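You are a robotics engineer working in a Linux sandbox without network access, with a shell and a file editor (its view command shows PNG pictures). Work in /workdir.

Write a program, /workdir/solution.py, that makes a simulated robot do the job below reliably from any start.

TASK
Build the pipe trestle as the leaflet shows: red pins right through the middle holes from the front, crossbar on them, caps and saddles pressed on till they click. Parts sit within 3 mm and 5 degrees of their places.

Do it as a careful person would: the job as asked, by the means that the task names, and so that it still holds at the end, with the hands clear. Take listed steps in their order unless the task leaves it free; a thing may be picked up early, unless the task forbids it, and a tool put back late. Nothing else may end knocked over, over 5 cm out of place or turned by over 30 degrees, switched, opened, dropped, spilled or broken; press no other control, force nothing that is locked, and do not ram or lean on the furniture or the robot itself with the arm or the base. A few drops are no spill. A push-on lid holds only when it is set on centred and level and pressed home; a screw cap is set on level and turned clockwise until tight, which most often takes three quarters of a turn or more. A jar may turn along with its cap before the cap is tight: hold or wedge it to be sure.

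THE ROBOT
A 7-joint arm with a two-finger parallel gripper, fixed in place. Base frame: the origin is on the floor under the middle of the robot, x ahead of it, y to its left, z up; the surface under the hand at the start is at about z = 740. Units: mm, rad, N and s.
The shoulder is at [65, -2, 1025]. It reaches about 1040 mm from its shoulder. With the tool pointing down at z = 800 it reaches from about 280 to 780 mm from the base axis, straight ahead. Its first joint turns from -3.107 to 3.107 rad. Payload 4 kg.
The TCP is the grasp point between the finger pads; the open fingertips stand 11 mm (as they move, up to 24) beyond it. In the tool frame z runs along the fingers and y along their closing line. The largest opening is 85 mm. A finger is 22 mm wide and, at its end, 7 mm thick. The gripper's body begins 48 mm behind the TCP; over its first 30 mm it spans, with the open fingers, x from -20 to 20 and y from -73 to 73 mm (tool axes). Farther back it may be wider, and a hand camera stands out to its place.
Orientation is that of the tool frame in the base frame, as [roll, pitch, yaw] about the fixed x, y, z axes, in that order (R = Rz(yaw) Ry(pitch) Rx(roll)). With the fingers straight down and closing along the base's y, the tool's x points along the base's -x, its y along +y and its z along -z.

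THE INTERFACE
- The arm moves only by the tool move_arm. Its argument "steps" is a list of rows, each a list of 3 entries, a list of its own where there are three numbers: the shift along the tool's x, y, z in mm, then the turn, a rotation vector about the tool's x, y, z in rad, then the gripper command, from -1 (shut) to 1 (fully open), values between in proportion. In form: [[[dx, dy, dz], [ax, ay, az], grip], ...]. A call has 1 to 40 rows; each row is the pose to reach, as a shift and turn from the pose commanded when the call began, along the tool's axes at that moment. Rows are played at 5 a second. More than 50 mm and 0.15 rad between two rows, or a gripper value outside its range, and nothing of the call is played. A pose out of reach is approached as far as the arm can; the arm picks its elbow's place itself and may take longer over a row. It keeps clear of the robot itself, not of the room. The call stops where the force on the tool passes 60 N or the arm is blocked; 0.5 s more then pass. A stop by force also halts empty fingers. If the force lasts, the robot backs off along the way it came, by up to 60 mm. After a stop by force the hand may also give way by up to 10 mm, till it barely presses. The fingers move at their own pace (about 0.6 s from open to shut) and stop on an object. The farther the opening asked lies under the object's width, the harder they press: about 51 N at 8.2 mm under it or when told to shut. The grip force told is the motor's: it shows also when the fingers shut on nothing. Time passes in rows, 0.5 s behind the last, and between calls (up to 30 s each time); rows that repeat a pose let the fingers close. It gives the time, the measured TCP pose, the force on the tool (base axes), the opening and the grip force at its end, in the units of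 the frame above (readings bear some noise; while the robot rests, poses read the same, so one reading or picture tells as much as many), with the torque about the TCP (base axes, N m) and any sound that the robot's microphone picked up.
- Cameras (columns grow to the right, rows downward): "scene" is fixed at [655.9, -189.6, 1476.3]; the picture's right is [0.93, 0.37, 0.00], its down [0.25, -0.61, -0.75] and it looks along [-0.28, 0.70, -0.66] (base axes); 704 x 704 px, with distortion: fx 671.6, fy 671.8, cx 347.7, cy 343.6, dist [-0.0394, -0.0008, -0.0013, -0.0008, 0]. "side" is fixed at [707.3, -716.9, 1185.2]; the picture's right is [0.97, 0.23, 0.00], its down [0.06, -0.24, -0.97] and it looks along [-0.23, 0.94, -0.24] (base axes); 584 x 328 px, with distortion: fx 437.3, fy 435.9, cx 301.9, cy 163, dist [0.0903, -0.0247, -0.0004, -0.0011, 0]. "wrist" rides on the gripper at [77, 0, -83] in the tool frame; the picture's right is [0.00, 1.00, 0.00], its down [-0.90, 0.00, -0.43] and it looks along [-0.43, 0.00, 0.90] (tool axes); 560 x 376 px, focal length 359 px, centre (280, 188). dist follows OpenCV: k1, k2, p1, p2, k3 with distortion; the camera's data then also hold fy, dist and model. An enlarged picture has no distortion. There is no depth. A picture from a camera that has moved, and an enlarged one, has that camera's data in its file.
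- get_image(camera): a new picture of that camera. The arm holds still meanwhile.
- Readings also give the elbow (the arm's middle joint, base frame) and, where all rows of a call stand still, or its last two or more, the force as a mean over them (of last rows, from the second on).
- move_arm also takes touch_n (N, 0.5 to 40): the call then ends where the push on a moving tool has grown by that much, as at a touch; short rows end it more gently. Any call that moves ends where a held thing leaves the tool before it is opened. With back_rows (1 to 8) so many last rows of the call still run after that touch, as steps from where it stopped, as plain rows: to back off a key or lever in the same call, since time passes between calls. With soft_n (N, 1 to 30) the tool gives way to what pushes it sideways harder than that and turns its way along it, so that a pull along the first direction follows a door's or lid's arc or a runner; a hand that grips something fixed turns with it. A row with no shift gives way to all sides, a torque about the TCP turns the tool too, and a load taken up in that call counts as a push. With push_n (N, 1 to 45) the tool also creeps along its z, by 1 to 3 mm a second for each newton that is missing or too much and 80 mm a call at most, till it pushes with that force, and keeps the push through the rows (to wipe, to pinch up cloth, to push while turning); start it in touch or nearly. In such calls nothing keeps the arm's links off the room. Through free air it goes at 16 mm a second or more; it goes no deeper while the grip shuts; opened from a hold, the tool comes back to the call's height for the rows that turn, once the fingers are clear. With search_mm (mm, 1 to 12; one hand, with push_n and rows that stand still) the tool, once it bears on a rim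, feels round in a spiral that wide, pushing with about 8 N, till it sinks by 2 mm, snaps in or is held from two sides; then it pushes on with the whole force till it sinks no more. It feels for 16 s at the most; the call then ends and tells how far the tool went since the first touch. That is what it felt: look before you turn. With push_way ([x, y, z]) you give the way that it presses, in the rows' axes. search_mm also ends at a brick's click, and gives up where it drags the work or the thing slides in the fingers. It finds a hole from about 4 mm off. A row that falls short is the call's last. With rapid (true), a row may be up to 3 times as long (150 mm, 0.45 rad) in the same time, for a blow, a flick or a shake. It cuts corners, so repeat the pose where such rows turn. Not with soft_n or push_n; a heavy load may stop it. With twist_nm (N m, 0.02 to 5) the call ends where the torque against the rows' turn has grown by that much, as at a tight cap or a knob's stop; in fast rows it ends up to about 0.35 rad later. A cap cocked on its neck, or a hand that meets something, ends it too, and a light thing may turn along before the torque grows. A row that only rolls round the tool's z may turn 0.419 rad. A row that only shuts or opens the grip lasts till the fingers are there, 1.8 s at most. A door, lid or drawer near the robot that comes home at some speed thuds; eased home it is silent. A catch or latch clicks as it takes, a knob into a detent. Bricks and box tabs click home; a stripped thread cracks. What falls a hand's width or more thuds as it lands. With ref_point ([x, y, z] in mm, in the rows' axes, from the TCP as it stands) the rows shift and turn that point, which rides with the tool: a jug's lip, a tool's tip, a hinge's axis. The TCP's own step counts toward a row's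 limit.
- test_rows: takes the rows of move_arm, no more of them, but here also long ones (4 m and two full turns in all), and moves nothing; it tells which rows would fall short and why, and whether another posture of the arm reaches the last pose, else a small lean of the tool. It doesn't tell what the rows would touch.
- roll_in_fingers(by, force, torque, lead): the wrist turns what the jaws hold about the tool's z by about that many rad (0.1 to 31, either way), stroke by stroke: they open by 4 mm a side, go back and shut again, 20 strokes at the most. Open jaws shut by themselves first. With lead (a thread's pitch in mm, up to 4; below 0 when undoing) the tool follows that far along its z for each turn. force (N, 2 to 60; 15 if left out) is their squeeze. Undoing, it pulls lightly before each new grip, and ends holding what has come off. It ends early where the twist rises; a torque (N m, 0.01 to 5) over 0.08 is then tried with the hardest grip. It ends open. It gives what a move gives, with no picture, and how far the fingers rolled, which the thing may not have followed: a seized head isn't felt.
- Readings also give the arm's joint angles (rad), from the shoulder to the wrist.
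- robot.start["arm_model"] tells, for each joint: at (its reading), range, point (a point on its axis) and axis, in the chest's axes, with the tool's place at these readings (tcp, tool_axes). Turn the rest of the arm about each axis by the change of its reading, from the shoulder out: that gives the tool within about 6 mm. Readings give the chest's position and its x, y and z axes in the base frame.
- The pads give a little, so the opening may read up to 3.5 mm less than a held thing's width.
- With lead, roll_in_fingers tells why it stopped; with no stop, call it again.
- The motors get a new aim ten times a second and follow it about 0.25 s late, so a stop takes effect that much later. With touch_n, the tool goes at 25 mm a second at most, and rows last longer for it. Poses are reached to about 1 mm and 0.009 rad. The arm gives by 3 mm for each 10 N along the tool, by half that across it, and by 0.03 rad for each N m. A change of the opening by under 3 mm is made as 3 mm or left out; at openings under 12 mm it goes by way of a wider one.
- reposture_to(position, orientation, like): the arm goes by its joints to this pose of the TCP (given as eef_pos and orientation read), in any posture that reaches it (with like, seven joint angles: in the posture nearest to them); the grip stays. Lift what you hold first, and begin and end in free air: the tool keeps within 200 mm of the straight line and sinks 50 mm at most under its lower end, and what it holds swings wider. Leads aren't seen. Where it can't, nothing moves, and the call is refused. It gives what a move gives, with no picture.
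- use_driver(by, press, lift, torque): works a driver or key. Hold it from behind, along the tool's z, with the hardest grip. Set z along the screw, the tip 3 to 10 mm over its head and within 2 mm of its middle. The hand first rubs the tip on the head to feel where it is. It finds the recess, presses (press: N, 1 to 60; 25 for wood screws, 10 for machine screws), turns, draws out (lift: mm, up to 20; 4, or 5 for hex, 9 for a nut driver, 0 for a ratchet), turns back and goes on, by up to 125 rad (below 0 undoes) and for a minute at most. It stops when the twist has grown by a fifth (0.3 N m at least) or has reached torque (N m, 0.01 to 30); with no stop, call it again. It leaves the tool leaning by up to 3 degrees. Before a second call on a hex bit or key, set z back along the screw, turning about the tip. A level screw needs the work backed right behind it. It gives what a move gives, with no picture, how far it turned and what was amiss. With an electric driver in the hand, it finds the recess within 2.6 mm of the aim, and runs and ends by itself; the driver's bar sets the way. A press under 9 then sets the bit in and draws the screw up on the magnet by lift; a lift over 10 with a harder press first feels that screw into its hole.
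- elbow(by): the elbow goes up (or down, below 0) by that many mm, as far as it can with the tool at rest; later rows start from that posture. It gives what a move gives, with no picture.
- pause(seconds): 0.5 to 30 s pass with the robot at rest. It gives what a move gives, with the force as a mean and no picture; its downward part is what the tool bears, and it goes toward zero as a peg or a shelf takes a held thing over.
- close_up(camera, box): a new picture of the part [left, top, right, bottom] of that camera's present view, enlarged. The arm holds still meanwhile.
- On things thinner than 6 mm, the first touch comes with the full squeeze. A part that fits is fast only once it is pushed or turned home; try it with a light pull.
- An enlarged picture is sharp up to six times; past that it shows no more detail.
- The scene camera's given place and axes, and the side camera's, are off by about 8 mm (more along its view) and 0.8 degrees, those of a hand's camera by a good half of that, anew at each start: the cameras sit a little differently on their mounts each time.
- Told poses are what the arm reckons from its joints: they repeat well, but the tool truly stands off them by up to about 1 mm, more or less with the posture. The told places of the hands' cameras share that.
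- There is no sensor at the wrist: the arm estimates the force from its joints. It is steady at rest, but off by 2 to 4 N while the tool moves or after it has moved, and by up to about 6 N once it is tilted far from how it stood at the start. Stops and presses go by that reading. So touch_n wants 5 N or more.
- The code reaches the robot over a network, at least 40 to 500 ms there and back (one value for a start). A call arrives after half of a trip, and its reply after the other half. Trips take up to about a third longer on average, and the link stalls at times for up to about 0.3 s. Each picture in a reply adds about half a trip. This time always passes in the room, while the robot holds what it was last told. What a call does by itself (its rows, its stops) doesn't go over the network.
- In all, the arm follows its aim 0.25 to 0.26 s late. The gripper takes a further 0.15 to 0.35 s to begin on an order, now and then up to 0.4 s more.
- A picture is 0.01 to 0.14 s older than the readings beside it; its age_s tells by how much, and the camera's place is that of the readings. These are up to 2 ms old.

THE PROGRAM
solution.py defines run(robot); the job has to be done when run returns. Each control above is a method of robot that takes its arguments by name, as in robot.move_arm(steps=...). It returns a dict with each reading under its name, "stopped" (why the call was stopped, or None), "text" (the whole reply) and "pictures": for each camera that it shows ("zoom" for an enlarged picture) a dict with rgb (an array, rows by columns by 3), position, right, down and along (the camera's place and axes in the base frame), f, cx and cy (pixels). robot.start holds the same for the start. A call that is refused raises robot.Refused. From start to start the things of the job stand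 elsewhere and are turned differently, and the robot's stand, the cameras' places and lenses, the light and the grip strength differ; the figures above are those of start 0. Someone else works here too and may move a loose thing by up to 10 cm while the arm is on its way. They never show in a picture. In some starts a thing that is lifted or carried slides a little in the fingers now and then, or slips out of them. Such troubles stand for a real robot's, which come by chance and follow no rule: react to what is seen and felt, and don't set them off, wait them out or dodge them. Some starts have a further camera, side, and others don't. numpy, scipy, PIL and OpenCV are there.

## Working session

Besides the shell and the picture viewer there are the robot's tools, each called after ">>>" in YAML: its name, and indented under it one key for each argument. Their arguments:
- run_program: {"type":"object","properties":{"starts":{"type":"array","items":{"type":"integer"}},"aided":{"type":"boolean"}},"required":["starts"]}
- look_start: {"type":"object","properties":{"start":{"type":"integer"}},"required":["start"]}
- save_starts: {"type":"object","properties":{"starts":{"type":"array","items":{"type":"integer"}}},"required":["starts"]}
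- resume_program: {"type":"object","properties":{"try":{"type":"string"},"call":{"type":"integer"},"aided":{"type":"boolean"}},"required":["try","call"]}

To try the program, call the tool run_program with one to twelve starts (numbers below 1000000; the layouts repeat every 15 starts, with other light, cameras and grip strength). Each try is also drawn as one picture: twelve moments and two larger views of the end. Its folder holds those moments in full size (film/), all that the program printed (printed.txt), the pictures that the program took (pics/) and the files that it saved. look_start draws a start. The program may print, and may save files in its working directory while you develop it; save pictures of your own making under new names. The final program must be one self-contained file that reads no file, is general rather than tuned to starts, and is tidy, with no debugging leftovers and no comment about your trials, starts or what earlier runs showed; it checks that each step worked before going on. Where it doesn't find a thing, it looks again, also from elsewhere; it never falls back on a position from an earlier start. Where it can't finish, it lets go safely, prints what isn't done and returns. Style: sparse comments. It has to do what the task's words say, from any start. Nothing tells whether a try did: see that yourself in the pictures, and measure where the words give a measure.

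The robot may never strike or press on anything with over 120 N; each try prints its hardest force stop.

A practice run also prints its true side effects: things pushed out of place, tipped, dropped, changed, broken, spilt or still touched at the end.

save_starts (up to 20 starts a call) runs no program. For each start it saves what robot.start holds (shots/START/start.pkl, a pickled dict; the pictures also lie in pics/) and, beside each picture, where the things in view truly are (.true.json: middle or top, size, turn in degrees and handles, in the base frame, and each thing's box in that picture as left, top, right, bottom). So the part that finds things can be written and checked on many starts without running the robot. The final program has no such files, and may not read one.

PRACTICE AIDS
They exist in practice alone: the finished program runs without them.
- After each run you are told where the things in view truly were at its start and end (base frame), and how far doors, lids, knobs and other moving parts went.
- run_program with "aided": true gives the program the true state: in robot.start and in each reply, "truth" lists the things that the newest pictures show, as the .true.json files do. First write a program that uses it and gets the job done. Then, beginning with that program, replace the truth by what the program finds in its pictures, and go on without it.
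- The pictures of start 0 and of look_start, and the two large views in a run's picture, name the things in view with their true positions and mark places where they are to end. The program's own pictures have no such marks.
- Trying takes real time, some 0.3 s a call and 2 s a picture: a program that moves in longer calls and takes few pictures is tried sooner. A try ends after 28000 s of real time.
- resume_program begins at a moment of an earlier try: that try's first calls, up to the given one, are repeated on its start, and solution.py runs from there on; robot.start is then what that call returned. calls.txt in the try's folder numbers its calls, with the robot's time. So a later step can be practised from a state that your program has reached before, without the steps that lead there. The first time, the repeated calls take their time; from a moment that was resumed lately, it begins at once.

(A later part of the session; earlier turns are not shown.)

```bash
cd /workdir && cat dev/p7_build.py
```

```text
# ---------------------------------------------------------------- building

class Builder(Scout):
    def __init__(self, robot):
        super().__init__(robot)
        self.as_gripped, self.failed_grips = None, []

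    # Planning

    def effort(self, part, poses, width, shifts=(), most_lean=1.08):
        """The cost of having the hand at each pose; infinite where it cannot be, also when shifted or drawn back."""
        lean = np.arccos(np.clip(-poses[:, 2, 2], -1, 1))
        stops = [poses @ frame((0, 0, -back)) for back in (0, HOVER / 2, HOVER)]
        stops = np.stack(stops + [frame(shift) @ poses for shift in shifts], 1)
        fine = np.flatnonzero(lean < most_lean)
        fine = fine[reachable(stops[fine]).all(1)]
        fine = fine[clearance(poses[fine], hand(width)[:2] + hand(width + PLAY), self.floor, 3) > 2]
        gap = clearance(stops[fine].reshape(-1, 4, 4), hand(width + PLAY), self.obstacles(part), 20)
        gap = gap.reshape(-1, stops.shape[1]).min(1)
        _, twist, _, roll = posture(poses[fine])
        cost = np.full(len(poses), np.inf)
        cost[fine] = np.where(gap > 1.5, 50 * lean[fine] * (1 + lean[fine]) + 8 * twist + roll ** 2 + 60 / np.maximum(gap, 1), np.inf)
        for T in self.failed_grips:
            cost += 80 * ((np.linalg.norm(poses[:, :3, 3] - T[:3, 3], axis=1) < 15) & (poses[:, :3, 0] @ T[:3, 0] > .95))
        return cost

    def efforts(self, part, T, **options):
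        """The cost of each of the kind's grips on the part standing at T."""
        costs = []
        for grip in KIT[part.kind].grips:
            lever = np.hypot(*(T[:2, :3] @ (grip.point - part.shape.middle)))
            costs.append(self.effort(part, T @ grip.poses, grip.width, **options) + grip.cost + (lever / 8) ** 2)
        return np.concatenate(costs)

    def free_spots(self, part):
        """Up to three bare spots of the table, well apart, with room for the part and the hand."""
        reach = part.shape.radius + 15
        radius = np.hypot(*(GRID - SHOULDER)[:, :2].T)
        spots = [p for p in GRID[self.bare & (radius > 380) & (radius < 680) & ~(GRID[:, :2] % 30).any(1)]
                 if self.bare[np.linalg.norm(GRID - p, axis=1) < reach].mean() > .98]
        room = clearance([frame(p) for p in spots], [(frame(), span(1, 1, (0, 200)))], self.obstacles(part), reach + 50)
        ranked = sorted((np.linalg.norm(p - part.middle) / 6 + abs(np.hypot(*(p - SHOULDER)[:2]) - 540) / 4 - r, i)
                        for i, (p, r) in enumerate(zip(spots, room)) if r > reach)
        chosen = []
        for _, i in ranked:
            if len(chosen) < 3 and all(np.linalg.norm(spots[i] - p) > 100 for p in chosen):
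                chosen.append(spots[i])
        return chosen

    def resting_places(self, part):
        """Ways to set the part down, as the pose when let go and the pose once it lies. The crossbar may tip over."""
        shape, tips = part.shape, (0, .6, -.6) if part.kind == "crossbar" else (0,)
        square = [R for R in shape.rests if np.abs(R).max(1).min() > .999]
        for spot, R, S, quarter, tip in itertools.product(self.free_spots(part), square, shape.turns, range(4), tips):
            R = rot(EZ * (polar(frame(spot))[0] + quarter * np.pi / 2)) @ R @ S[:3, :3]
            yield shape.resting(R @ rot(EX * tip), spot[:2]), shape.resting(R, spot[:2])

    def plan(self, part, place):
        """A grip for the part, with either its pose at the seat or a resting place that gets it nearer to one."""
        kind = KIT[part.kind]
        grips = [(grip, G) for grip in kind.grips for G in grip.poses]
        shifts = [-place.way * kind.depth / 2, -place.way * (kind.depth + kind.standoff)]
        seats = np.array([self.efforts(part, place.goal @ S, shifts=shifts, most_lean=.6) + cost for S, cost in kind.variants])
        if part.kind == "pin":  # its tilt shows best with the camera on the side of its tip
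            seats += [45 * (G[1, 0] < 0) for _, G in grips]
        take, onward = self.efforts(part, part.T), seats.min(0)
        rests = list(self.resting_places(part)) if (take + onward).min() > 150 else []
        if rests:
            put = np.array([self.efforts(part, T) + 70 + 30 * apart(T, lying)[1] for T, lying in rests])
            retake = np.array([self.efforts(part, lying) for _, lying in rests])
            for _ in range(3):
                detours = put + (retake + onward).min(1)[:, None]
                onward = np.minimum(onward, detours.min(0))
        k = (take + onward).argmin()
        log("plan", place, "cost", (take + onward)[k], "rests", len(rests), "direct", onward[k] == seats[:, k].min(), "w", grips[k][0].width, grips[k][0].point, "lean", np.degrees(np.arccos(min(1, -(part.T @ grips[k][1])[2, 2]))), "side", grips[k][1][1, 0])  #dbg
        if np.isinf((take + onward)[k]):
            raise Lost(part, "lies where no grip suits it")
        if onward[k] < seats[:, k].min():
            return *grips[k], None, rests[detours[:, k].argmin()]
        return *grips[k], kind.variants[seats[:, k].argmin()][0], None

    # Handling

    def confirm(self, part, shifts, give):
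        """Measures a loose part from where the hand is and tells how far off it was."""
        view, before = self.snap(top_spots(part), 15), part.T
        self.refit(part, [view], give)
        stayed = part.T, part.score, 1.2 * part.evidence
        part.T = shifted(before, align([part], view, self.things, shifts))
        if self.refit(part, [view]) < LIKELY or part.evidence < stayed[2]:
            part.T, part.score = stayed[:2]
        return np.linalg.norm(part.middle - carry(before, part.shape.middle)) if part.score > LIKELY else np.inf

    def take(self, part, grip, G):
        arm = self.arm
        arm.opening = grip.width + PLAY
        self.go(backed(part.T @ G, HOVER))
        self.failed_grips.append(part.T @ G)
        if self.confirm(part, level_shifts(6), ON_TABLE) > 9:
            raise Lost(part, "is not where it was")
        T = part.T @ G
        arm.slide(backed(T, HOVER - 20), rest=0)
        if arm.slide(T, rest=0, touch_n=10):
            arm.trim(T)
            along = np.outer(np.arange(-110, 110), unit(np.cross(T[:3, 1], EZ)))
            if self.confirm(part, along, np.array([.5, .5, 0, 0, 0, .01])) < 3:
                arm.set_opening(0)
        if arm.opening or abs(arm.width - grip.width) > 4:
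            self.let_go(grip.width + PLAY)
            raise Lost(part, "could not be gripped")
        self.failed_grips.pop()
        slack = inverse(arm.T) @ T
        arm.held, arm.held_width = part, arm.width
        arm.in_hand = self.as_gripped = frame(slack[:3, 3] * (1, 0, 1), rot(rotvec(slack[:3, :3]) * EY)) @ inverse(G)
        lifted = shifted(T, 30 * EZ)
        arm.slide(lifted if reachable(lifted) and self.gap(lifted) >= self.gap(backed(T, 30)) else backed(T, 30))

    def let_go(self, opening):
        self.arm.held = None
        self.arm.set_opening(opening)
        self.arm.slide(leaned(backed(self.arm.T, 45)), rest=2)

    def check_hold(self):
        """Sees how the part sits in the fingers: it may have sunk, or swung with its heavy end down."""
        arm, part = self.arm, self.arm.held
        part.T = before = arm.T @ self.as_gripped
        across, pads = arm.T[:3, 1], carry(arm.T, (0, 0, 12))
        level = unit(np.cross(across, EZ))
        axes = np.c_[level, across, np.cross(level, across)]
        lever = np.cross(part.middle - pads, across)[2]
        droop, doubt = across * np.copysign(1, lever), 1.15 if abs(lever) > 8 else 1.35
        view = self.snap(carry(part.T, part.shape.corners[:8] if part.kind == "pin" else part.shape.corners), 12)
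        part.T = shifted(before, align([part], view, self.things, np.outer(np.arange(0, 28), -axes[:, 2])))
        score = self.refit(part, [view], np.array([.15, 1, 5, 0, 0, 0]), axes=axes)
        sunk, evidence, swung = part.T if score > .3 else before, max(part.evidence, 0) * doubt, before
        log_hold(self, before, "sunk")  #dbg
        for swing in KIT[part.kind].swings:
            part.T = frame(pads, rot(droop * swing)) @ shifted(before, -pads)
            part.T = shifted(part.T, align([part], view, self.things, level_shifts(8)[:, [0, 2, 1]] @ axes.T / 2))
            fit([part], [view], self.others(part), np.array([1.5, 1, 4, 0, .2, 0]), (2, 1.5, 1, .7, .5, .5), axes)
            log_hold(self, before, "swung")  #dbg
            if part.evidence > evidence:
                swung, evidence = part.T, part.evidence
        part.T = swung if apart(before, swung)[1] > .03 else sunk
        arm.in_hand = inverse(arm.T) @ part.T
        log_hold(self, before, "chosen")  #dbg

    def set_down(self, T, lying):
        arm, part = self.arm, self.arm.held
        self.go(shifted(T @ inverse(arm.in_hand), 45 * EZ))
        self.check_hold()
        arm.trim(shifted(T @ inverse(arm.in_hand), 20 * EZ))
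        arm.slide(shifted(T @ inverse(arm.in_hand), -15 * EZ), 3, touch_n=6)
        self.let_go(arm.width + PLAY)
        part.T = lying

    def put_away(self):
        """Sets the held part down on a free spot."""
        part, G = self.arm.held, inverse(self.arm.in_hand)
        rests = [rest for rest in self.resting_places(part) if np.allclose(*rest)]
        costs = self.effort(part, np.array([shifted(T @ G, 3 * EZ) for T, _ in rests]).reshape(-1, 4, 4), self.arm.width)
        if not np.isfinite(costs).any():
            raise Trouble(f"there is no room to set the {part.kind} down")
        self.set_down(*rests[costs.argmin()])

    def sight(self, place, host, R):
        """Measures the thing that takes the part, with the hand turned as it will be there."""
        for again in (False, True):
            view, before = self.look(host, place.mouth(host), R, 10 if host.kind == "post" else 25), host.T
            host.T = shifted(before, align(self.built(), view, self.things, level_shifts(6)))
            score = self.refit(host, [view], np.array([3, 3, 0, 0, 0, .02 if host.kind == "post" else .002]))
            if score > LIKELY and (again or apart(before, host.T)[0] < 3.5):
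                return
            host.T = before
            if not again:
                self.find_again(self.foot)
        raise Trouble(f"the {host.kind} is not where it was")

    def enters(self, place, T):
        """Goes in by stages and tells whether the trestle stayed; it slides too easily for a miss to be felt."""
        kind, way, stands = KIT[place.kind], place.way, []
        for depth in (-5, *kind.stages):
            if stands and not self.arm.slide(shifted(T, way * (depth - kind.depth)), 3, touch_n=9):
                return False
            stands.append(align(self.built(), self.snap(), self.things, np.outer(np.arange(-4, 14, .5), way)) @ way)
            log("stage", depth, stands[-1]); log_stage(self)  #dbg
            if stands[-1] > stands[0] + 4:
                return False
        return True

    def insert(self, place, S):
        arm, part, kind = self.arm, self.arm.held, KIT[place.kind]
        for nudge in kind.nudges:
            for host in place.hosts:
                self.sight(place, host, (place.goal @ S @ inverse(arm.in_hand))[:3, :3])
            goal, way = place.goal @ nudge @ S, place.way
            self.go(shifted(goal @ inverse(arm.in_hand), -way * (kind.depth + kind.standoff)))
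            self.check_hold()
            T, clicks = goal @ inverse(arm.in_hand), arm.clicks
            mouth, left = shifted(T, -way * (kind.depth + 5)), kind.depth
            if not reachable([T, mouth], .1).all():
                raise Trouble(f"the {part.kind} has swung too far in the fingers")
            arm.trim(mouth, carry(arm.in_hand, kind.lead))
            for force in (8, 12) if not kind.stages or self.enters(place, T) else ():
                arm.slide(shifted(T, way * 4), 3, touch_n=force)
                left = (goal - part.T)[:3, 3] @ way
                log("left", place, left, (goal - part.T)[:3, 3], "F", arm.force)  #dbg
                if not 6 < left < kind.depth - 8:
                    break
            if left < 6:
                if kind.clicks and arm.clicks == clicks:
                    arm.press(way, 28)
                place.part, place.clicked, part.placed = part, arm.clicks > clicks, True
                self.let_go(arm.width + 12)
                part.T = shifted(place.goal, -way * max(0, place.misfit(part)[0]))
                return
            arm.slide(shifted(T, -way * (kind.depth + kind.standoff)), 6)
        raise Trouble(f"the {part.kind} does not go in")

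    def push_home(self, place):
        """Pushes the part on with the fingertips."""
        arm, part, kind, way = self.arm, place.part, KIT[place.kind], place.way
        travel = max(0, place.misfit(part)[0])
        options = [(cost, push.width, T) for push in kind.pushes for T, cost in
                   zip(part.T @ push.poses, self.effort(part, part.T @ push.poses, push.width, [way * (travel + 3)], .5))]
        cost, width, T = min(options, key=lambda option: option[0])
        if np.isinf(cost):
            raise Trouble(f"the fingertips cannot get at the {part.kind}")
        arm.opening, clicks = width, arm.clicks
        self.go(backed(T, 35))
        arm.trim(T)
        arm.slide(shifted(T, way * (travel + 18 if kind.clicks else travel + 9)), 3, touch_n=8 if place.kind == "pin" else 12)
        if kind.clicks and arm.clicks == clicks:
            arm.press(way, 45)
        if kind.clicks and arm.clicks == clicks:
            arm.slide(shifted(arm.aim, way * 5), 1.5, rest=0)
        log("pushed", place, "clicks", arm.clicks - clicks, "F", arm.force)  #dbg
        place.clicked |= arm.clicks > clicks
        arm.slide(T, rest=2)
        arm.slide(backed(T, 35))
        part.T = place.goal

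    def secure(self, place):
        """Checks that the part sits in its place, and pushes it home where it does not."""
        part, kind = place.part, KIT[place.kind]
        for pushes in range(4):
            view = self.look(part, top_spots(part), self.arm.aim[:3, :3])
            part.T = shifted(part.T, align([part], view, self.things, np.outer(np.arange(-6, 12), -place.way)))
            self.refit(part, [view], np.array([2, 2, 2, .01, .01, .03]))
            short, aside, askew = place.misfit(part)
            log("!! misfit", place, "short", short, "aside", aside, "askew", np.degrees(askew), "score", float(part.score), "clicked", place.clicked)  #dbg
            if part.score < .35 or aside > 4 or askew > .15:
                break
            if short < (3.5 if place.clicked else 2) and (place.clicked or not kind.clicks or pushes > 1):
                part.T = place.goal
                return
            if pushes < 3:
                self.push_home(place)
        place.part, part.placed = None, False
        raise Lost(part, "does not sit right")

    def choose(self, place):
        """The loose part to take next: one that has fallen, else the nearest."""
        if not self.loose(place.kind):
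            self.scan(self.sweep((.9, .45, 0, -.45, -.9), -.6), TABLE_AREA)
        if not self.loose(place.kind):
            raise Trouble(f"no {place.kind} is to be seen")
        return min(self.loose(place.kind), key=lambda t: (t.T[2, 2] > .999, np.linalg.norm(t.middle - place.goal[:3, 3])))

    def bring(self, place):
        """Takes a part to its place, or one step nearer to a grip that suits the place."""
        part = self.choose(place)
        grip, G, S, rest = self.plan(part, place)
        self.take(part, grip, G)
        if rest:
            self.set_down(*rest)
        else:
            self.insert(place, S)

    def fill(self, place):
        sought = None
        for _ in range(12):
            try:
                if sought:
                    self.find_again(sought)
                    sought = None
                if self.arm.held:
                    self.put_away()
                if not place.part:
                    self.bring(place)
                if place.part:
                    return self.secure(place)
            except Trouble as trouble:
                print(f"{place}: {trouble}")
                log("!! trouble", place, trouble)  #dbg
                sought = trouble.thing if isinstance(trouble, Lost) else sought
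        raise Trouble(f"the {place} could not be fitted")

    def prepare(self):
        for last in (False, False, True):
            try:
                return self.survey()
            except Trouble as trouble:
                if last:
                    raise
                print(f"Looking round: {trouble}")

    def withdraw(self):
        """Lets go of anything held and lifts the hand clear."""
        arm = self.arm
        with contextlib.suppress(Trouble):
            if arm.held:
                self.put_away()
        with contextlib.suppress(Trouble):
            if arm.held:
                arm.slide(shifted(arm.aim, EZ * (TABLE_Z - arm.aim[2, 3])), 5, touch_n=8)
                self.let_go(arm.width + PLAY)
        with contextlib.suppress(Trouble):
            self.go(self.parked())


def run(robot):
    builder, left = Builder(robot), ["the whole trestle"]
    try:
        builder.prepare()
        left = places_on(builder.foot)
        while left:
            builder.fill(left[0])
            left.pop(0)
    except Trouble as trouble:
        print(f"Stopped: {trouble}. Not done:", ", ".join(map(str, left)))
    else:
        print("The trestle is built.")
    builder.withdraw()
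```

```bash
cd /workdir && cat dev/p6_scout.py; cat tools/layouts.py; cat dev/drops.py; cat dev/log.py
```

```text
# ---------------------------------------------------------------- knowing the table

class Scout:
    """Moves the hand about, looks with its camera and keeps track of what stands where."""

    def __init__(self, robot):
        self.robot, self.arm, self.camera = robot, Arm(robot), Camera()
        self.things, self.foot = [], None
        self.floor, self.walls = [(frame(), span(4000, 4000, (0, TABLE_Z)))], []
        self.bare = np.zeros(len(GRID), bool)
        picture = robot.start["pictures"]["wrist"]
        self.f, self.centre = picture["f"], np.array([picture["cx"], picture["cy"]])
        self.size = np.array(picture["rgb"].shape[1::-1])

    def others(self, thing):
        return [t for t in self.things if t is not thing]

    def obstacles(self, without=None):
        return self.walls + [s for t in self.others(without) if t is not self.arm.held for s in t.solids()]

    def loose(self, kind=None):
        return [t for t in self.things if t.kind in KIT and kind in (None, t.kind) and not t.placed]

    def built(self):
        return [self.foot] + [t for t in self.things if t.placed]

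    def missing(self):
        lack = {name: kind.count - sum(t.kind == name for t in self.things) for name, kind in KIT.items()}
        return {name: count for name, count in lack.items() if count > 0}

    def gap(self, T):
        return clearance([T], self.arm.solids(), self.floor + self.obstacles())[0]

    def way_to(self, T):
        return route(self.arm.aim, self.arm.joints[6], T, self.arm.solids(), self.floor + self.obstacles())

    def parked(self, swing=0.0):
        """A pose high up and drawn in, at about the hand's bearing."""
        bearing, *_, spin = wound(self.arm.aim, self.arm.joints[6])
        return from_polar((bearing + swing, 420, TABLE_Z + 360, 0, 0, np.clip(spin, -2.4, 2.4)))

    def go(self, T):
        arm = self.arm
        arm.raise_elbow()
        if abs(arm.joints[2]) > 1.5 or arm.joints[5] < 0:
            arm.play(self.way_to(self.parked()), 3)
            if arm.T[2, 3] > TABLE_Z + 300:
                arm.untwist()
        if not arm.play(self.way_to(T), 3):
            raise Trouble("the arm was stopped on its way")
        if not np.allclose(arm.aim, T):
            arm.reach(T)

    def snap(self, spots=None, margin=10):
        """A picture from the hand, enlarged around the spots if any are given."""
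        told, box = self.arm.T @ MOUNT, None
        if spots is not None:
            Y = carry(inverse(told @ self.camera.fix), spots)
            depth = np.maximum(Y[:, 2:], 20)
            uv = np.clip(self.f * Y[:, :2] / depth + self.centre, 0, self.size)
            part = max(((np.ptp(uv, axis=0) + 2 * margin * self.f / depth.min()) / self.size).max(), .25)
            if part < .85:
                low = np.clip((uv.min(0) + uv.max(0) - self.size * part) / 2, 0, self.size * (1 - part))
                box = [int(v) for v in (*low, *(low + self.size * part))]
        if box:
            picture = self.robot.close_up(camera="wrist", box=box)["pictures"]["zoom"]
        else:
            picture = self.robot.get_image(camera="wrist")["pictures"]["wrist"]
        return View(picture, told, self.camera, [(self.arm.T, box) for box in hand_boxes(self.arm.width)[:6]])

    def look(self, thing, spots, R, margin=10):
        """A close picture of spots on a thing, from the handiest pose, turned as R if that shows them all."""
        middle, carried, others = spots.mean(0), self.arm.solids(), self.obstacles(thing)
        inward = unit(np.cross(middle - SHOULDER, EZ))
        options = itertools.product((0, 1.5, -1.5, 3), (0, .15, .3, .5), (0, 25, 50), (0, 30, -30, 65, -65),
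                                    (55, 75, 100, 130, 170, 210, 260, 330))
        options = sorted(options, key=lambda o: 100 * abs(o[0]) + 400 * o[1] + o[2] / 4 + abs(o[3]) + o[4])
        turned = {o[:2]: frame(middle, rot(inward * o[1]) @ rot(EZ * o[0]) @ R) for o in options[::-1]}
        poses = np.array([turned[o[:2]] @ frame(np.negative(o[2:])) for o in options])
        best, shown = None, 0
        for T in poses[reachable(poses)]:
            Y = carry(inverse(T @ MOUNT), spots)
            seen = ((np.abs(Y[:, :2]) + margin) * self.f < Y[:, 2:] * self.size / 2).all(1)
            if seen.sum() > shown:
                seen &= ~hidden(carry(inverse(T), spots), MOUNT[:3, 3], carried[:6] + carried[len(hand(0)):], 2)
            if seen.sum() > shown:
                seen &= ~hidden(spots, carry(T, MOUNT[:3, 3]), others, -1)
            if seen.sum() > shown and self.gap(T) > 15:
                best, shown = T, seen.sum()
                if seen.all():
                    break
        if best is None:
            raise Trouble(f"there is no place to look at the {thing.kind} from")
        self.go(best)
        return self.snap(spots, margin)

    def refit(self, thing, views, give=ON_TABLE, **options):
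        fit([thing], views, self.others(thing), give, **options)
        log_fit(self, thing, views)  #dbg
        return thing.score

    def pictures_from(self, choices, spots=None):
        """A picture from the first safe pose of each choice."""
        views = []
        if not self.arm.held:
            self.arm.opening = 85.0
        for poses in choices:
            for T in poses:
                if T[2, 3] > TABLE_Z + 225 and reachable(T) and self.gap(T) > 35:
                    self.go(T)
                    views.append(self.snap(spots, 25))
                    break
        log_views(views)  #dbg
        return views

    def views_round(self, point, spins, distances, spots=None):
        bearing = polar(frame(point))[0]
        choices = [[frame(point, from_polar((bearing, 0, 0, 0, -lean, spin))[:3, :3])
                    @ frame(unit(np.array([.33, 0, -1])) * (distance + farther) - MOUNT[:3, 3])
                    for lean in (0, .15, .3, .45, .6, .75) for farther in (0, 60, 130)]
                   for spin, distance in zip(spins, itertools.cycle(distances))]
        return self.pictures_from(choices, spots)

    def sweep(self, bearings, spin=0.0):
        """Pictures from high up, along a near and a far arc over the table."""
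        middle = polar(self.foot.T)[0]
        return self.pictures_from(
            [from_polar((middle + bearing * less, radius * nearer, TABLE_Z + 360, 0, -lean, spin))
             for less in (1, .8, .6) for nearer in (1, .85)]
            for radius, lean, order in ((470, .3, 1), (600, .55, -1)) for bearing in bearings[::order])

    def first_sight(self):
        """Finds the foot and the walls roughly, with the scene camera."""
        for swing in (0, -.4, -.4):
            self.go(self.parked(swing))
            picture = self.robot.get_image(camera="scene")["pictures"]["scene"]
            told = frame(picture["position"], np.c_[picture["right"], picture["down"], picture["along"]])
            scene = View(picture, told, Camera(), [])
            found = search("foot", [scene], [], TABLE_AREA, as_laid_out("foot"), LEVEL, 3.0, 4)
            if found and (found[0].score > SURE or swing):
                self.foot, scene.camera.table = found[0], table_colour([scene], found[0])
                self.things, self.walls = [self.foot], walls(bare_table([scene]))
                return scene
        raise Trouble("the foot is not to be seen")

    def find_foot(self, views):
        """Finds the foot anew; what has been built on it goes along."""
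        for some in (views, *([view] for view in views_of(self.foot.middle, views))):
            found = search("foot", some, self.loose(), around(self.foot.middle, 160), as_laid_out("foot"), LEVEL, 3.0, 4)
            if found:
                break
        else:
            raise Trouble("the foot is not to be seen")
        before, T = self.foot.T, found[0].T
        self.foot.T = flat(*T[:2, 3], TABLE_Z, yaw_of(T))
        self.refit(self.foot, views, radii=(4, 2.5, 1.5, 1, .7))
        change = self.foot.T @ inverse(before)
        for thing in self.things:
            if thing.placed:
                thing.T = change @ thing.T
        return change

    def calibrate(self, things, views, radii):
        """Finds how the camera sits on the hand, together with the places of the things."""
        fit(things, views, [t for t in self.things if t not in things], ON_TABLE, radii,
            camera_give=np.array([5, 5, 7, .012, .012, .012]))
        log("mount", len(views), self.camera.fix[:3, 3], rotvec(self.camera.fix[:3, :3]) * 100, show(self.foot))  #dbg

    def find_leaflet(self, scene, views):
        """The leaflet stands in the way and shows pictures of the parts, so it has to be known."""
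        found = [t for t in self.things if t.kind == "leaflet"]
        found = found or search("leaflet", [scene, *views], [self.foot], TABLE_AREA, as_laid_out("leaflet"), ON_TABLE, 5.0, 1)
        fit(found, views, [self.foot], ON_TABLE, (14, 10, 6, 4, 2.5, 1.5, 1))
        self.things = [self.foot, *found]

    def survey(self):
        scene = self.first_sight()
        views = self.sweep((.72, .36, 0, -.36, -.72))
        scene.told = self.find_foot(views) @ scene.told
        self.camera.table = table_colour(views, self.foot)
        self.bare = bare_table(views)
        self.walls = walls(self.bare | bare_table([scene]))
        self.find_leaflet(scene, views)
        close = self.views_round(self.foot.middle, np.linspace(-2.4, 2.4, 7), (300, 400))
        self.calibrate([self.foot], close + views_of(self.foot.middle, views, 3), (14, 10, 6, 4, 2.5, 1.5, 1, 1))
        views += close
        self.find_leaflet(scene, views)
        self.scan(views, TABLE_AREA)
        if self.missing():
            views += self.sweep((1, .55, .18, -.18, -.55, -1), .6)
            self.scan(views, TABLE_AREA)
        self.calibrate([self.foot, *self.loose("post"), *self.loose("crossbar")], views, (1.5, 1, 1, .7))
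        self.bare |= bare_table(views)
        for part in self.loose():
            if part.kind == "pin":
                self.floor.append((flat(*part.middle[:2], TABLE_Z, yaw_of(part.T)), span(90, 120, (0, PIN_REST))))
            else:
                self.bare |= hidden(GRID, part.middle + 3000 * EZ, part.solids(), 15)
        log_things(self, views)  #dbg

    def study(self, kind, point, rough=None):
        """Makes sure of a part and of the way it lies with enlarged pictures from three sides."""
        radius = SHAPES[kind].radius
        spots = carry(rough, SHAPES[kind].corners) if rough is not None else point + corners(span(radius, radius, 28))
        views = self.views_round(point, (2.1, 0, -2.1), (300 + radius,), spots)
        found = [settle(kind, rough, views, self.things, ANY_WAY)] if rough is not None else []
        if kind in SMALL:
            found += search_at(kind, views, self.things, point)
        elif found[0].score < .8:
            found += search(kind, views, self.things, around(point, 40), as_leaning(kind), ANY_WAY, tries=12)
        found = distinct([t for t in found if t.score > .55 and shows_colour(t, views, self.things)], self.things)
        log_study(self, kind, point, found, views)  #dbg
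        self.things += found[:1]

    def scan(self, views, area):
        """Checks the loose parts against the views and searches the area for those that are missing."""
        for part in self.loose():
            near = views_of(part.middle, views)
            if len(near) > 1 and self.refit(part, near, radii=(3, 2, 1, .7, .5)) < LIKELY:
                self.things.remove(part)
        known = GRID[self.bare, :2]
        area = np.maximum(area[0], known.min(0)), np.minimum(area[1], known.max(0))
        doubtful = {}
        for kind, count in self.missing().items():
            doubtful[kind] = search(kind, views, self.things, area, as_laid_out(kind), ON_TABLE)
            self.things += [t for t in doubtful[kind][:count] if t.score > SURE and t.T[2, 2] > 0]
        for kind, count in self.missing().items():
            found = distinct(doubtful[kind], self.things)
            for poses in (as_fallen,) if kind in SMALL else (as_fallen, as_leaning):
                if sum(t.score > SURE for t in found) < count:
                    found += search(kind, views, self.things, area, poses(kind), ANY_WAY, tries=14)
                    found = distinct(found, self.things)
            leads = [(t.score, t.body, t.T) for t in found]
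            if kind in SMALL:
                leads += [(merit + .2, point, None) for merit, point in blotches(kind, views, self.things, area, count + 1)]
            studied = []
            for _, point, rough in sorted(leads, key=lambda lead: -lead[0])[:count + 3]:
                if kind in self.missing() and all(np.hypot(*(point - other)[:2]) > 12 for other in studied):
                    self.study(kind, point, rough)
                    studied.append(point)

    def find_again(self, thing):
        """Looks for a thing round where it last was, then farther afield."""
        point, spins = np.r_[thing.middle[:2], TABLE_Z], (-2.3, -.8, .8, 2.3)
        if thing is self.foot:
            self.find_foot(self.views_round(self.foot.middle, spins, (400,)))
            return
        self.things, views = self.others(thing), []
        for reach, distance in ((170, 330), (320, 480)):
            views += self.views_round(point, spins, (distance,))
            self.scan(views, around(point, reach))
            log_things(self, views)  #dbg
            if not self.missing():
                return
        self.scan(views + self.sweep((.9, .45, 0, -.45, -.9)), TABLE_AREA)
# exec after dbg.py: builder_for(n) gives an offline Builder with the true layout
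import json,types
def layout(n):
    seen=[]
    for f in glob.glob('/workdir/shots/%d/pics/*.true.json'%n): seen+=json.load(open(f))['things']
    things=[]
    for t in seen:
        if t['name'] in KIND:
            th=true_thing(t)
            if not any(o.kind==th.kind and np.linalg.norm(o.middle-th.middle)<15 for o in things): things.append(th)
    return things
def builder_for(n):
    start=pickle.load(open('/workdir/shots/%d/start.pkl'%n,'rb'))
    b=Builder(types.SimpleNamespace(start=start,Refused=KeyError))
    b.things=layout(n); b.foot=[t for t in b.things if t.kind=='foot'][0]
    sv=scene_view(start['pictures']['scene'])
    sv.camera.table=table_colour([sv],b.foot); b.bare=bare_table([sv]); b.walls=walls(b.bare)
    b.things+=search('leaflet',[sv],[b.foot],TABLE_AREA,as_laid_out('leaflet'),ON_TABLE,5.0,1)
    for part in b.loose('pin'): b.floor.append((flat(*part.middle[:2], TABLE_Z, yaw_of(part.T)), span(90, 120, (0, PIN_REST))))
    return b
def builder_from(f):
    import re
    n=int(re.search(r'start(\d+)',f)[1])%15
    start=pickle.load(open('/workdir/shots/%d/start.pkl'%n,'rb'))
    b=Builder(types.SimpleNamespace(start=start,Refused=KeyError)); d=pickle.load(open(f,'rb'))
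    b.things=mk(d['things']); b.foot=b.things[0]; b.walls,b.floor,b.bare=d['walls'],d['floor'],d['bare']; b.camera.fix=d['fix']; b.camera.table=d.get('table',np.full(3,100.))
    P=places_on(b.foot)
    for pl in P:
        for t in b.things:
            if t.placed and t.kind==pl.kind and all(x.part for x in pl.bases) and np.linalg.norm(t.T[:3,3]-pl.goal[:3,3])<15: pl.part=t
    return b,P,[unpack(v,b.camera) for v in d['views']]

import random
_play = Arm.play
def _dropping(self, poses, rest=0, **options):
    poses = list(poses)
    if self.held and not options and len(poses) > 7 and apart(self.aim, poses[-1])[0] > 150 and not getattr(self, "dropped", set()) & {self.held.kind} and _RNG.random() < DROP_P:
        self.dropped = getattr(self, "dropped", set()) | {self.held.kind}
        k = _RNG.randrange(1, len(poses) - 2)
        _play(self, poses[:k], 0)
        log("!! DROP", self.held.kind, self.held.middle.round())
        self.opening = self.held_width + 7
        _play(self, poses[k:k + 1] * 2 + poses[k + 1:k + 3], 0)
        self.lose()
    return _play(self, poses, rest, **options)
Arm.play = _dropping
DROP_P = .6
_run2 = _run
def _run(robot):
    global _RNG
    _RNG = random.Random(int(sum(robot.start["eef_pos"]) * 10))
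    _run2(robot)
import pickle, time, re
np.set_printoptions(precision=2, suppress=True, linewidth=200)
_LOG = open("log.txt", "w")
_STATE = dict(truth=None, n=0, calls=0)
KIND = {'trestle foot': 'foot', 'sleeved crossbar': 'crossbar', 'trestle post': 'post', 'locking pin': 'pin', 'post cap': 'cap', 'pipe saddle': 'saddle'}
def log(*a):
    print("[%d]" % _STATE["calls"], *["%.2f" % v if isinstance(v, float) else v for v in a], file=_LOG, flush=True)
def log_move(arm, batch, options, reply):
    lines = [l for l in reply["text"].splitlines() if not re.match(r"(time_s|eef_pos|orientation|contact_force|moment|gripper_width|finger_force|joint angles|elbow|chest|mean force|truth|joints allow)", l)]
    err = arm.T[:3, 3] - batch[-1][:3, 3]
    log("  mv t=%.0f" % reply["time_s"], len(batch), arm.T[:3, 3].round(1), "err", err.round(1), (rotvec(arm.T[:3, :3] @ batch[-1][:3, :3].T) * 1000).round(0), "F", arm.force.round(0), "w", arm.width, "j3,7", round(arm.joints[2], 2), round(arm.joints[6], 2),
        {k: v for k, v in options.items() if k != "push_way"} or "", reply["stopped"] or "", " | ".join(lines)[:260])
def overlay(view, things, others, scale=1.0):
    im = np.clip(view.rgb[:, :, ::-1], 0, 255).astype(np.uint8).copy()
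    for t in things:
        X, n, c = edge_samples(t, view, [s for o in others if o is not t for s in o.solids()])
        if len(X) < 1: continue
        off, st = find_edges(view, view.pixels(X), n, c, max(1.6, view.scale(t.middle) * .8))
        for u, o, s in zip(view.pixels(X), off, st):
            good = s > 5 and abs(o) < max(view.slack, .45 * view.scale(t.middle))
            cv2.circle(im, (int(round(u[0] * 4)), int(round(u[1] * 4))), 4, (0, 255, 255) if good else (255, 0, 255), -1, cv2.LINE_AA, 2)
    return im
def show(t):
    return '%s (%.1f %.1f %.1f) yaw %.1f tilt %.1f sc %.2f ev %.0f' % (t.kind, *t.middle, np.degrees(yaw_of(t.T)), np.degrees(np.arccos(np.clip(t.T[2, 2], -1, 1))), t.score, t.evidence)
def log_fit(b, thing, views):
    _STATE["n"] += 1
    truth = [t for t in _STATE["truth"] or [] if KIND.get(t["name"]) == thing.kind]
    near = min(truth, key=lambda t: np.linalg.norm(thing.middle - t["centre"])) if truth else None
    log("fit#%d" % _STATE["n"], show(thing), ("true %s %s" % (near["centre"], near["yaw"])) if near else "")
    if views:
        im = overlay(views[-1], [thing], b.things)
        cv2.putText(im, "%d %s %.2f" % (_STATE["n"], thing.kind, thing.score), (4, 18), 0, .6, (255, 255, 255), 2, cv2.LINE_AA)
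        cv2.imwrite("fit%03d.jpg" % _STATE["n"], im, [cv2.IMWRITE_JPEG_QUALITY, 88])
def log_hold(b, before, tag):
    R = b.arm.T[:3, :3]; part = b.arm.held
    log("hold", tag, part.kind, "shift", R.T @ (part.middle - carry(before, part.shape.middle)), "turn", np.degrees(R.T @ rotvec(part.T[:3, :3] @ before[:3, :3].T)), "sc", float(part.score), "ev", int(part.evidence))
class _Spy:
    def __init__(self, robot):
        self._robot = robot; self.start = robot.start; self.Refused = robot.Refused
        _STATE["truth"] = robot.start.get("truth")
    def __getattr__(self, name):
        f = getattr(self._robot, name)
        def call(**kw):
            r = f(**kw); _STATE["calls"] += 1
            if r.get("truth") and r.get("pictures"): _STATE["truth"] = r["truth"]
            return r
        return call
_run = run
def run(robot):
    t = time.process_time()
    try:
        _run(_Spy(robot))
    finally:
        log("cpu", time.process_time() - t)
def log_search(kind, peaks, things):
    log("search", kind, " ".join("%.2f/%.2f/%d" % (m, t.score, t.evidence) for (m, _), t in zip(peaks, things)), "best", show(max(things, key=lambda t: t.evidence)))
def log_views(views):
    log("views", len(views))
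def log_things(b, views):
    for t in b.things: log("thing", show(t))
    _STATE["m"] = _STATE.get("m", 0) + 1
    ims = [cv2.resize(overlay(v, b.things, b.things), (560, 376)) for v in views][-18:]
    ims += [ims[0] * 0] * (-len(ims) % 3)
    cv2.imwrite("views%d.jpg" % _STATE["m"], np.vstack([np.hstack(ims[k:k + 3]) for k in range(0, len(ims), 3)]), [cv2.IMWRITE_JPEG_QUALITY, 85])
    pickle.dump(dict(views=[dict(jpg=cv2.imencode(".png", np.uint8(np.clip(v.rgb, 0, 255)))[1], f=v.f, centre=v.centre, told=v.told, hand=v.hand) for v in views], fix=b.camera.fix, table=b.camera.table,
                     things=[(t.kind, t.T, t.placed) for t in b.things], walls=b.walls, floor=b.floor, bare=b.bare), open("scan%d.pkl" % _STATE["m"], "wb"))
def _pack(v):
    return dict(jpg=cv2.imencode(".png", np.uint8(np.clip(v.rgb, 0, 255)))[1], f=v.f, centre=v.centre, told=v.told, hand=v.hand, fix=v.camera.fix)
def log_stage(b):
    _STATE["n"] += 1
    cv2.imwrite("fit%03d.jpg" % _STATE["n"], overlay(_STATE["view"], b.built(), b.things), [cv2.IMWRITE_JPEG_QUALITY, 88])
    log("stage picture", _STATE["n"])
def log_align(group, view, everything, shifts):
    if _STATE.get("view") is view: return
    _STATE["view"] = view
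    pickle.dump(dict(view=_pack(view), things=[(t.kind, t.T, t.placed, t in group) for t in everything], shifts=shifts, truth=_STATE["truth"]), open("al%03d.pkl" % (_STATE["n"] + 1), "wb"))
def log_study(b, kind, point, found, views):
    _STATE["s"] = _STATE.get("s", 0) + 1
    log("study#%d" % _STATE["s"], kind, point.round(), "->", show(found[0]) if found else None, _truth(kind))
    if views: cv2.imwrite("study%d.jpg" % _STATE["s"], np.hstack([cv2.resize(overlay(v, found[:1], b.things), (560, 376)) for v in views]), [cv2.IMWRITE_JPEG_QUALITY, 85])
    pickle.dump(dict(views=[_pack(v) for v in views], fix=b.camera.fix, table=b.camera.table, part=(kind, point), found=[t.T for t in found], things=[(t.kind, t.T, t.placed) for t in b.things], walls=b.walls, floor=b.floor, bare=b.bare), open("study%d.pkl" % _STATE["s"], "wb"))
def _truth(kind):
    return " ".join("true %s %s" % (np.round(t["centre"]), t.get("size")) for t in _STATE["truth"] or [] if KIND.get(t["name"]) == kind and t["centre"][2] < 900)
```

```bash
cd /workdir && cat dev/p4_find.py
```

```text
# ---------------------------------------------------------------- finding things

LIKELY, SURE = .45, .65
SMALL = ("cap", "saddle", "pin")
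FROM_ABOVE = View(dict(rgb=np.zeros((600, 600, 3)), f=1000.0, cx=300, cy=300),
                  frame((0, 0, TABLE_Z + 1400)) @ DOWN, Camera(), [])


class Layers:
    """The edges of several views, laid on level planes over a patch of the table and averaged."""

    def __init__(self, views, known, low, high, cell, border):
        self.cell, self.pad = cell, int(border / cell) + 2
        self.low = np.asarray(low, float)
        self.size = tuple(int(n) for n in (np.asarray(high) - self.low) / cell + 1)
        middle = np.r_[(self.low + high) / 2, TABLE_Z]
        self.views = [(view, cv2.GaussianBlur(view.rgb, (0, 0), max(.6, .55 * cell * view.scale(middle))),
                       view.free_of(known)) for view in views]
        self.fields = {}

    def field(self, z, colour):
        z = round(z / 4) * 4
        if (z, *colour) not in self.fields:
            size = tuple(n + 2 * self.pad for n in self.size)
            plane = np.array([[self.cell, 0, 0], [0, self.cell, 0], [0, 0, z], [0, 0, 1.0]])
            plane[:2, 2] = self.low - self.pad * self.cell
            total = np.zeros((3, *size[::-1]), np.float32)
            for view, rgb, free in self.views:
                K = np.array([[view.f, 0, view.centre[0], 0], [0, view.f, view.centre[1], 0], [0, 0, 1, 0]])
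                H = K @ inverse(view.T) @ plane
                valid = cv2.warpPerspective(free, H, size, flags=cv2.WARP_INVERSE_MAP | cv2.INTER_NEAREST)
                x, y, w, h = cv2.boundingRect(valid)
                if w * h < 9:
                    continue
                image = rgb @ np.float32(colour) if any(colour) else rgb
                image = cv2.warpPerspective(image, H @ [[1, 0, x], [0, 1, y], [0, 0, 1]], (w, h),
                                            flags=cv2.WARP_INVERSE_MAP | cv2.INTER_LINEAR,
                                            borderMode=cv2.BORDER_REPLICATE)
                gx, gy = (cv2.Sobel(image, -1, *d, scale=1 / 8) for d in ((1, 0), (0, 1)))
                if any(colour):
                    a, b, weight = gx, gy, cv2.magnitude(gx, gy) + 4
                else:
                    xx, yy, xy = (cv2.transform(p, np.ones((1, 3))) for p in (gx * gx, gy * gy, gx * gy))
                    a, b, weight = xx - yy, 2 * xy, xx + yy + 30
                total[:, y:y + h, x:x + w] += np.stack([a / weight, b / weight, np.ones_like(a)]) * valid[y:y + h, x:x + w]
            self.fields[(z, *colour)] = total[:2] / (total[2] + .4)
        return self.fields[(z, *colour)]

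    def match(self, points, angles, colours):
        """How well edges at these places, with normals at these angles, are met at each shift."""
        w, h = self.size
        total = np.zeros((h, w), np.float32)
        for (x, y, z), angle, colour in zip(points, angles, colours):
            i, j = round(y / self.cell) + self.pad, round(x / self.cell) + self.pad
            a, b = self.field(z, colour)[:, i:i + h, j:j + w]
            angle = angle if any(colour) else 2 * angle
            cv2.scaleAdd(a, np.cos(angle), total, total)
            cv2.scaleAdd(b, np.sin(angle), total, total)
        return total / len(points)

    def peaks(self, kind, T, count):
        """The best places for the thing, lying as in T and turned any way, as pairs of merit and pose."""
        thing = Thing(kind, T)
        X, normal, colours = edge_samples(thing, FROM_ABOVE, [])
        pick = np.unique(np.linspace(0, len(X) - 1, 70).astype(int))
        X, angles = X[pick], np.arctan2(-normal[pick, 1], normal[pick, 0])
        colours = [tuple(pair.reshape(2, 3)[k % 3 // 2]) for k, pair in enumerate(colours[pick])]
        circuit = 2 * np.pi / (thing.shape.symmetry if abs(T[2, 2]) > .999 else 1)
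        turns = max(4, int(circuit * np.linalg.norm(X[:, :2], axis=1).max() / (2.2 * self.cell)))
        best, best_yaw = np.full((2, *self.size[::-1]), -1, np.float32)
        for yaw in np.arange(turns) * circuit / turns:
            merit = self.match(carry(turn(EZ, yaw), X), angles + yaw, colours)
            best_yaw[merit > best] = yaw
            np.maximum(best, merit, out=best)
        found = []
        for _ in range(count):
            i, j = np.unravel_index(best.argmax(), best.shape)
            found.append((best[i, j], flat(*self.low + self.cell * np.array([j, i]), 0, best_yaw[i, j]) @ T))
            cv2.circle(best, (int(j), int(i)), int(16 / self.cell), -1, -1)
        return found


def as_laid_out(kind):
    shape = SHAPES[kind]
    return [shape.resting(shape.rests[0], floor=PIN_REST if kind == "pin" else 0)]


def as_fallen(kind):
    shape = SHAPES[kind]
    return [shape.resting(R, floor=floor) for R in shape.rests for floor in (0, PLATE_TOP)]


def as_leaning(kind):
    shape, poses = SHAPES[kind], []
    for R, axis, floor in itertools.product(shape.rests, (0, 1), (0, PLATE_TOP)):
        extent = np.ptp(shape.hull @ R.T, axis=0)
        step = min(16 / extent[1 - axis], .45)
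        if extent[2] < 100:
            for angle in np.arange(step, .7, step):
                poses += [shape.resting(rot(np.eye(3)[axis] * a) @ R, floor=floor) for a in (angle, -angle)]
    return poses


def views_of(point, views, most=5):
    showing = [view for view in views if view.inside(view.pixels(point))]
    return sorted(showing, key=lambda view: -view.scale(point))[:most]


def reversed_poses(thing):
    """Poses that fill nearly the same room as the thing's own."""
    middle, over, quarter = thing.shape.middle, turn(EX, np.pi), turn(EZ, np.pi / 2)
    turns = dict(foot=[turn(EZ, np.pi)], crossbar=[turn(EX, k * np.pi / 2) for k in (1, 2, 3)],
                 saddle=[over, quarter, quarter @ over], post=[over], cap=[over]).get(thing.kind, [])
    return [thing.T @ frame(middle) @ R @ frame(-middle) for R in turns]


def coloured(kind, view, pixels):
    """Which of the pixels have the colour of this kind of part; bare metal may have any."""
    rgb, table = view.read(pixels), view.camera.table
    r, g, b = np.moveaxis(rgb, -1, 0) / (rgb.max(-1) + 20)
    if kind == "cap":
        greyer = 2 * g - r - b < .4 * table @ (-1, 2, -1) / (table.max() + 20)
        return greyer & (np.ptp([r, g, b], axis=0) < .3) & (rgb[..., 1] < 1.6 * table[1])
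    return dict(saddle=(b > r + .27) & (b > g + .13) & (g > r), pin=(r > g + .18) & (g < b + .14)).get(kind, r >= 0)


def shows_colour(thing, views, known):
    (low, high), solids, shown = thing.shape.boxes[0], [s for other in known for s in other.solids()], []
    points = carry(thing.T, low + (high - low) * np.array(list(itertools.product((.2, .4, .6, .8), repeat=3))))
    for view in views:
        uv = view.pixels(points)
        free = view.inside(uv) & ~hidden(points, view.T[:3, 3], solids + view.hand)
        shown += list(coloured(thing.kind, view, uv[None])[0][free])
    return sum(shown) >= len(shown) / 2


def masks_of(known, spared):
    """The solids that blot out the picture, less the lowest one of some kinds: a part may lie on or against that."""
    return [s for thing in known for s in thing.solids()[thing.kind in spared:]]


def blotches(kind, views, known, area, count, cell=3.0):
    """Points where the views agree that something has the colour of a small part, each with its merit."""
    points = np.dstack(np.meshgrid(*(np.arange(*ends, cell) for ends in np.transpose(area)), TABLE_Z + 14))
    right, shown = np.zeros((2, *points.shape[:2]), np.float32)
    for view in views:
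        uv = view.pixels(points)
        free = cv2.remap(view.free_of(masks_of(known, () if kind == "cap" else ("foot",))), np.float32(uv), None, cv2.INTER_NEAREST)
        right += free * coloured(kind, view, uv)
        shown += free
    share = (right / (shown + .5)) ** 2
    merit = cv2.GaussianBlur(share, (0, 0), (5 if kind == "pin" else 8) / cell) - 1.3 * cv2.GaussianBlur(share, (0, 0), 35 / cell)
    found = []
    while len(found) < count and merit.max() > .2:
        i, j = np.unravel_index(merit.argmax(), merit.shape)
        log("blotch", kind, points[i, j], float(merit.max()))  #dbg
        found.append((merit.max(), points[i, j]))
        cv2.circle(merit, (int(j), int(i)), int(35 / cell), -1, -1)
    return found


def at_rest(thing):
    """The nearest pose in which the thing would lie firmly on the table or on the foot's plate."""
    shape, R = thing.shape, thing.T[:3, :3]
    up = max((R @ S[:3, :3] @ rest[2] for rest in shape.rests for S in shape.turns), key=lambda up: up[2])
    R = rot(unit(np.cross(up, EZ)) * np.arccos(min(up[2], 1))) @ R
    poses = [shape.resting(R, thing.middle[:2], floor) for floor in (0, PLATE_TOP)]
    return min(poses, key=lambda T: apart(T, thing.T)[0])


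def settle(kind, T, views, known, give):
    """The thing that this rough pose leads to. It is taken to lean only if that fits clearly better."""
    def fitted(T, give):
        thing = Thing(kind, T)
        fit([thing], near, known, give, (4, 2.5, 1.5, 1, .7, .5))
        return thing

    near = views_of(carry(T, SHAPES[kind].middle), views)
    options = [fitted(T, give)]
    if options[0].score > .33:
        options += [fitted(T, give) for T in reversed_poses(options[0])]
    if give is ANY_WAY:
        for thing in [option for option in options if option.score > .4]:
            if kind == "pin":
                thing.T = thing.T @ turn(EY, np.arctan2(thing.T[2, 0], thing.T[2, 2]))
            thing.evidence *= .75
            options.append(fitted(at_rest(thing), ON_TABLE))
    return max(options, key=lambda t: t.evidence)


def distinct(things, known):
    """The likely ones among the things, the best first and none in another's place."""
    kept = []
    for thing in sorted(things, key=lambda t: -t.evidence):
        taken = [s for other in [*known, *kept] for s in other.solids()]
        if thing.score > LIKELY and clearance([frame()], thing.solids(), taken)[0] > -4:
            kept.append(thing)
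    return kept


def search(kind, views, known, area, poses, give, cell=2.0, tries=6):
    """Looks for things of a kind between two corners of the table, lying as in one of the poses."""
    layers = Layers(views, masks_of(known, ("foot", "leaflet")), *area, cell, 1.2 * SHAPES[kind].radius + 10)
    peaks = [peak for T in poses for peak in layers.peaks(kind, T, max(2, tries // len(poses)))]
    peaks.sort(key=lambda peak: -peak[0])
    things = [settle(kind, T, views, known, give) for _, T in peaks[:tries]]
    log_search(kind, peaks, things)  #dbg
    return distinct([t for t in things if shows_colour(t, views_of(t.middle, views), known)], known)


def search_at(kind, views, known, point, tries=8):
    """Tries all the ways in which a small part may lie with its body at about this point."""
    near = [t for t in known if clearance([frame(point)], [(frame(), span(1, 1, (0, 200)))], t.solids(), 120)[0] < 120]
    shifts, ranked, shape = 2.5 * level_shifts(3), [], SHAPES[kind]
    on_plate = any(t.kind == "foot" and clearance([frame(point)], [(frame(), span(1, 1, 60))], t.solids())[0] < 15 for t in near)
    for T, yaw in itertools.product(as_fallen(kind) + as_leaning(kind), np.arange(0, 2 * np.pi, 9 / shape.radius)):
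        if on_plate or carry(T, shape.hull)[:, 2].min() < TABLE_Z + 1:
            thing = Thing(kind, turn(EZ, yaw) @ T)
            thing.T = shifted(thing.T, (point - thing.body) * (1, 1, 0))
            merit = agreement([thing], views, near, shifts, 2.0)
            ranked.append((merit.max(), shifted(thing.T, shifts[merit.argmax()])))
    ranked.sort(key=lambda pair: -pair[0])
    return [settle(kind, T, views, known, ANY_WAY) for _, T in ranked[:tries]]


def around(point, reach):
    return point[:2] - reach, point[:2] + reach


TABLE_AREA = np.array([(-50, -650), (1050, 1000)])
GRID = np.array([(x, y, TABLE_Z) for x in range(*TABLE_AREA[:, 0], 10) for y in range(*TABLE_AREA[:, 1], 10)])


def table_colour(views, foot):
    angles = np.linspace(0, 2 * np.pi, 60)
    ring = carry(foot.T, np.c_[190 * np.cos(angles), 100 * np.sin(angles), 0 * angles])
    return np.median(np.vstack([v.read(v.pixels(ring)[None])[0][v.inside(v.pixels(ring))] for v in views]), axis=0)


def bare_table(views):
    """Which points of the grid show the table's own hue in one of the views."""
    def hue(rgb):
        return (rgb - rgb.mean(-1, keepdims=True)) / (rgb.sum(-1, keepdims=True) + 20)

    bare = np.zeros(len(GRID), bool)
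    for view in views:
        own = hue(view.camera.table)
        mask = np.linalg.norm(hue(cv2.GaussianBlur(view.rgb, (0, 0), 1.5)) - own, axis=-1) < .6 * np.linalg.norm(own)
        mask = cv2.morphologyEx(np.uint8(mask), cv2.MORPH_OPEN, np.ones((5, 5), np.uint8))
        uv = view.pixels(GRID)
        shown = view.inside(uv)
        bare[shown] |= mask[uv[shown, 1].astype(int), uv[shown, 0].astype(int)] > 0
    return bare


def walls(bare):
    """Upright slabs along those edges of the table, as far as it was seen, that face away from the robot."""
    hull = cv2.approxPolyDP(cv2.convexHull(np.float32(GRID[bare, :2])), 15, True)[:, 0]
    slabs = []
    for a, b in zip(hull, np.roll(hull, -1, 0)):
        out = unit((b - a)[::-1] * (1, -1))
        out *= np.sign(out @ (a - hull.mean(0)))
        if out @ a > 300:
            slabs.append((flat(*(a + b) / 2, 0, np.arctan2(out[1], out[0])),
                          span((0, 300), np.linalg.norm(b - a) + 100, (0, 2000))))
    return slabs
```

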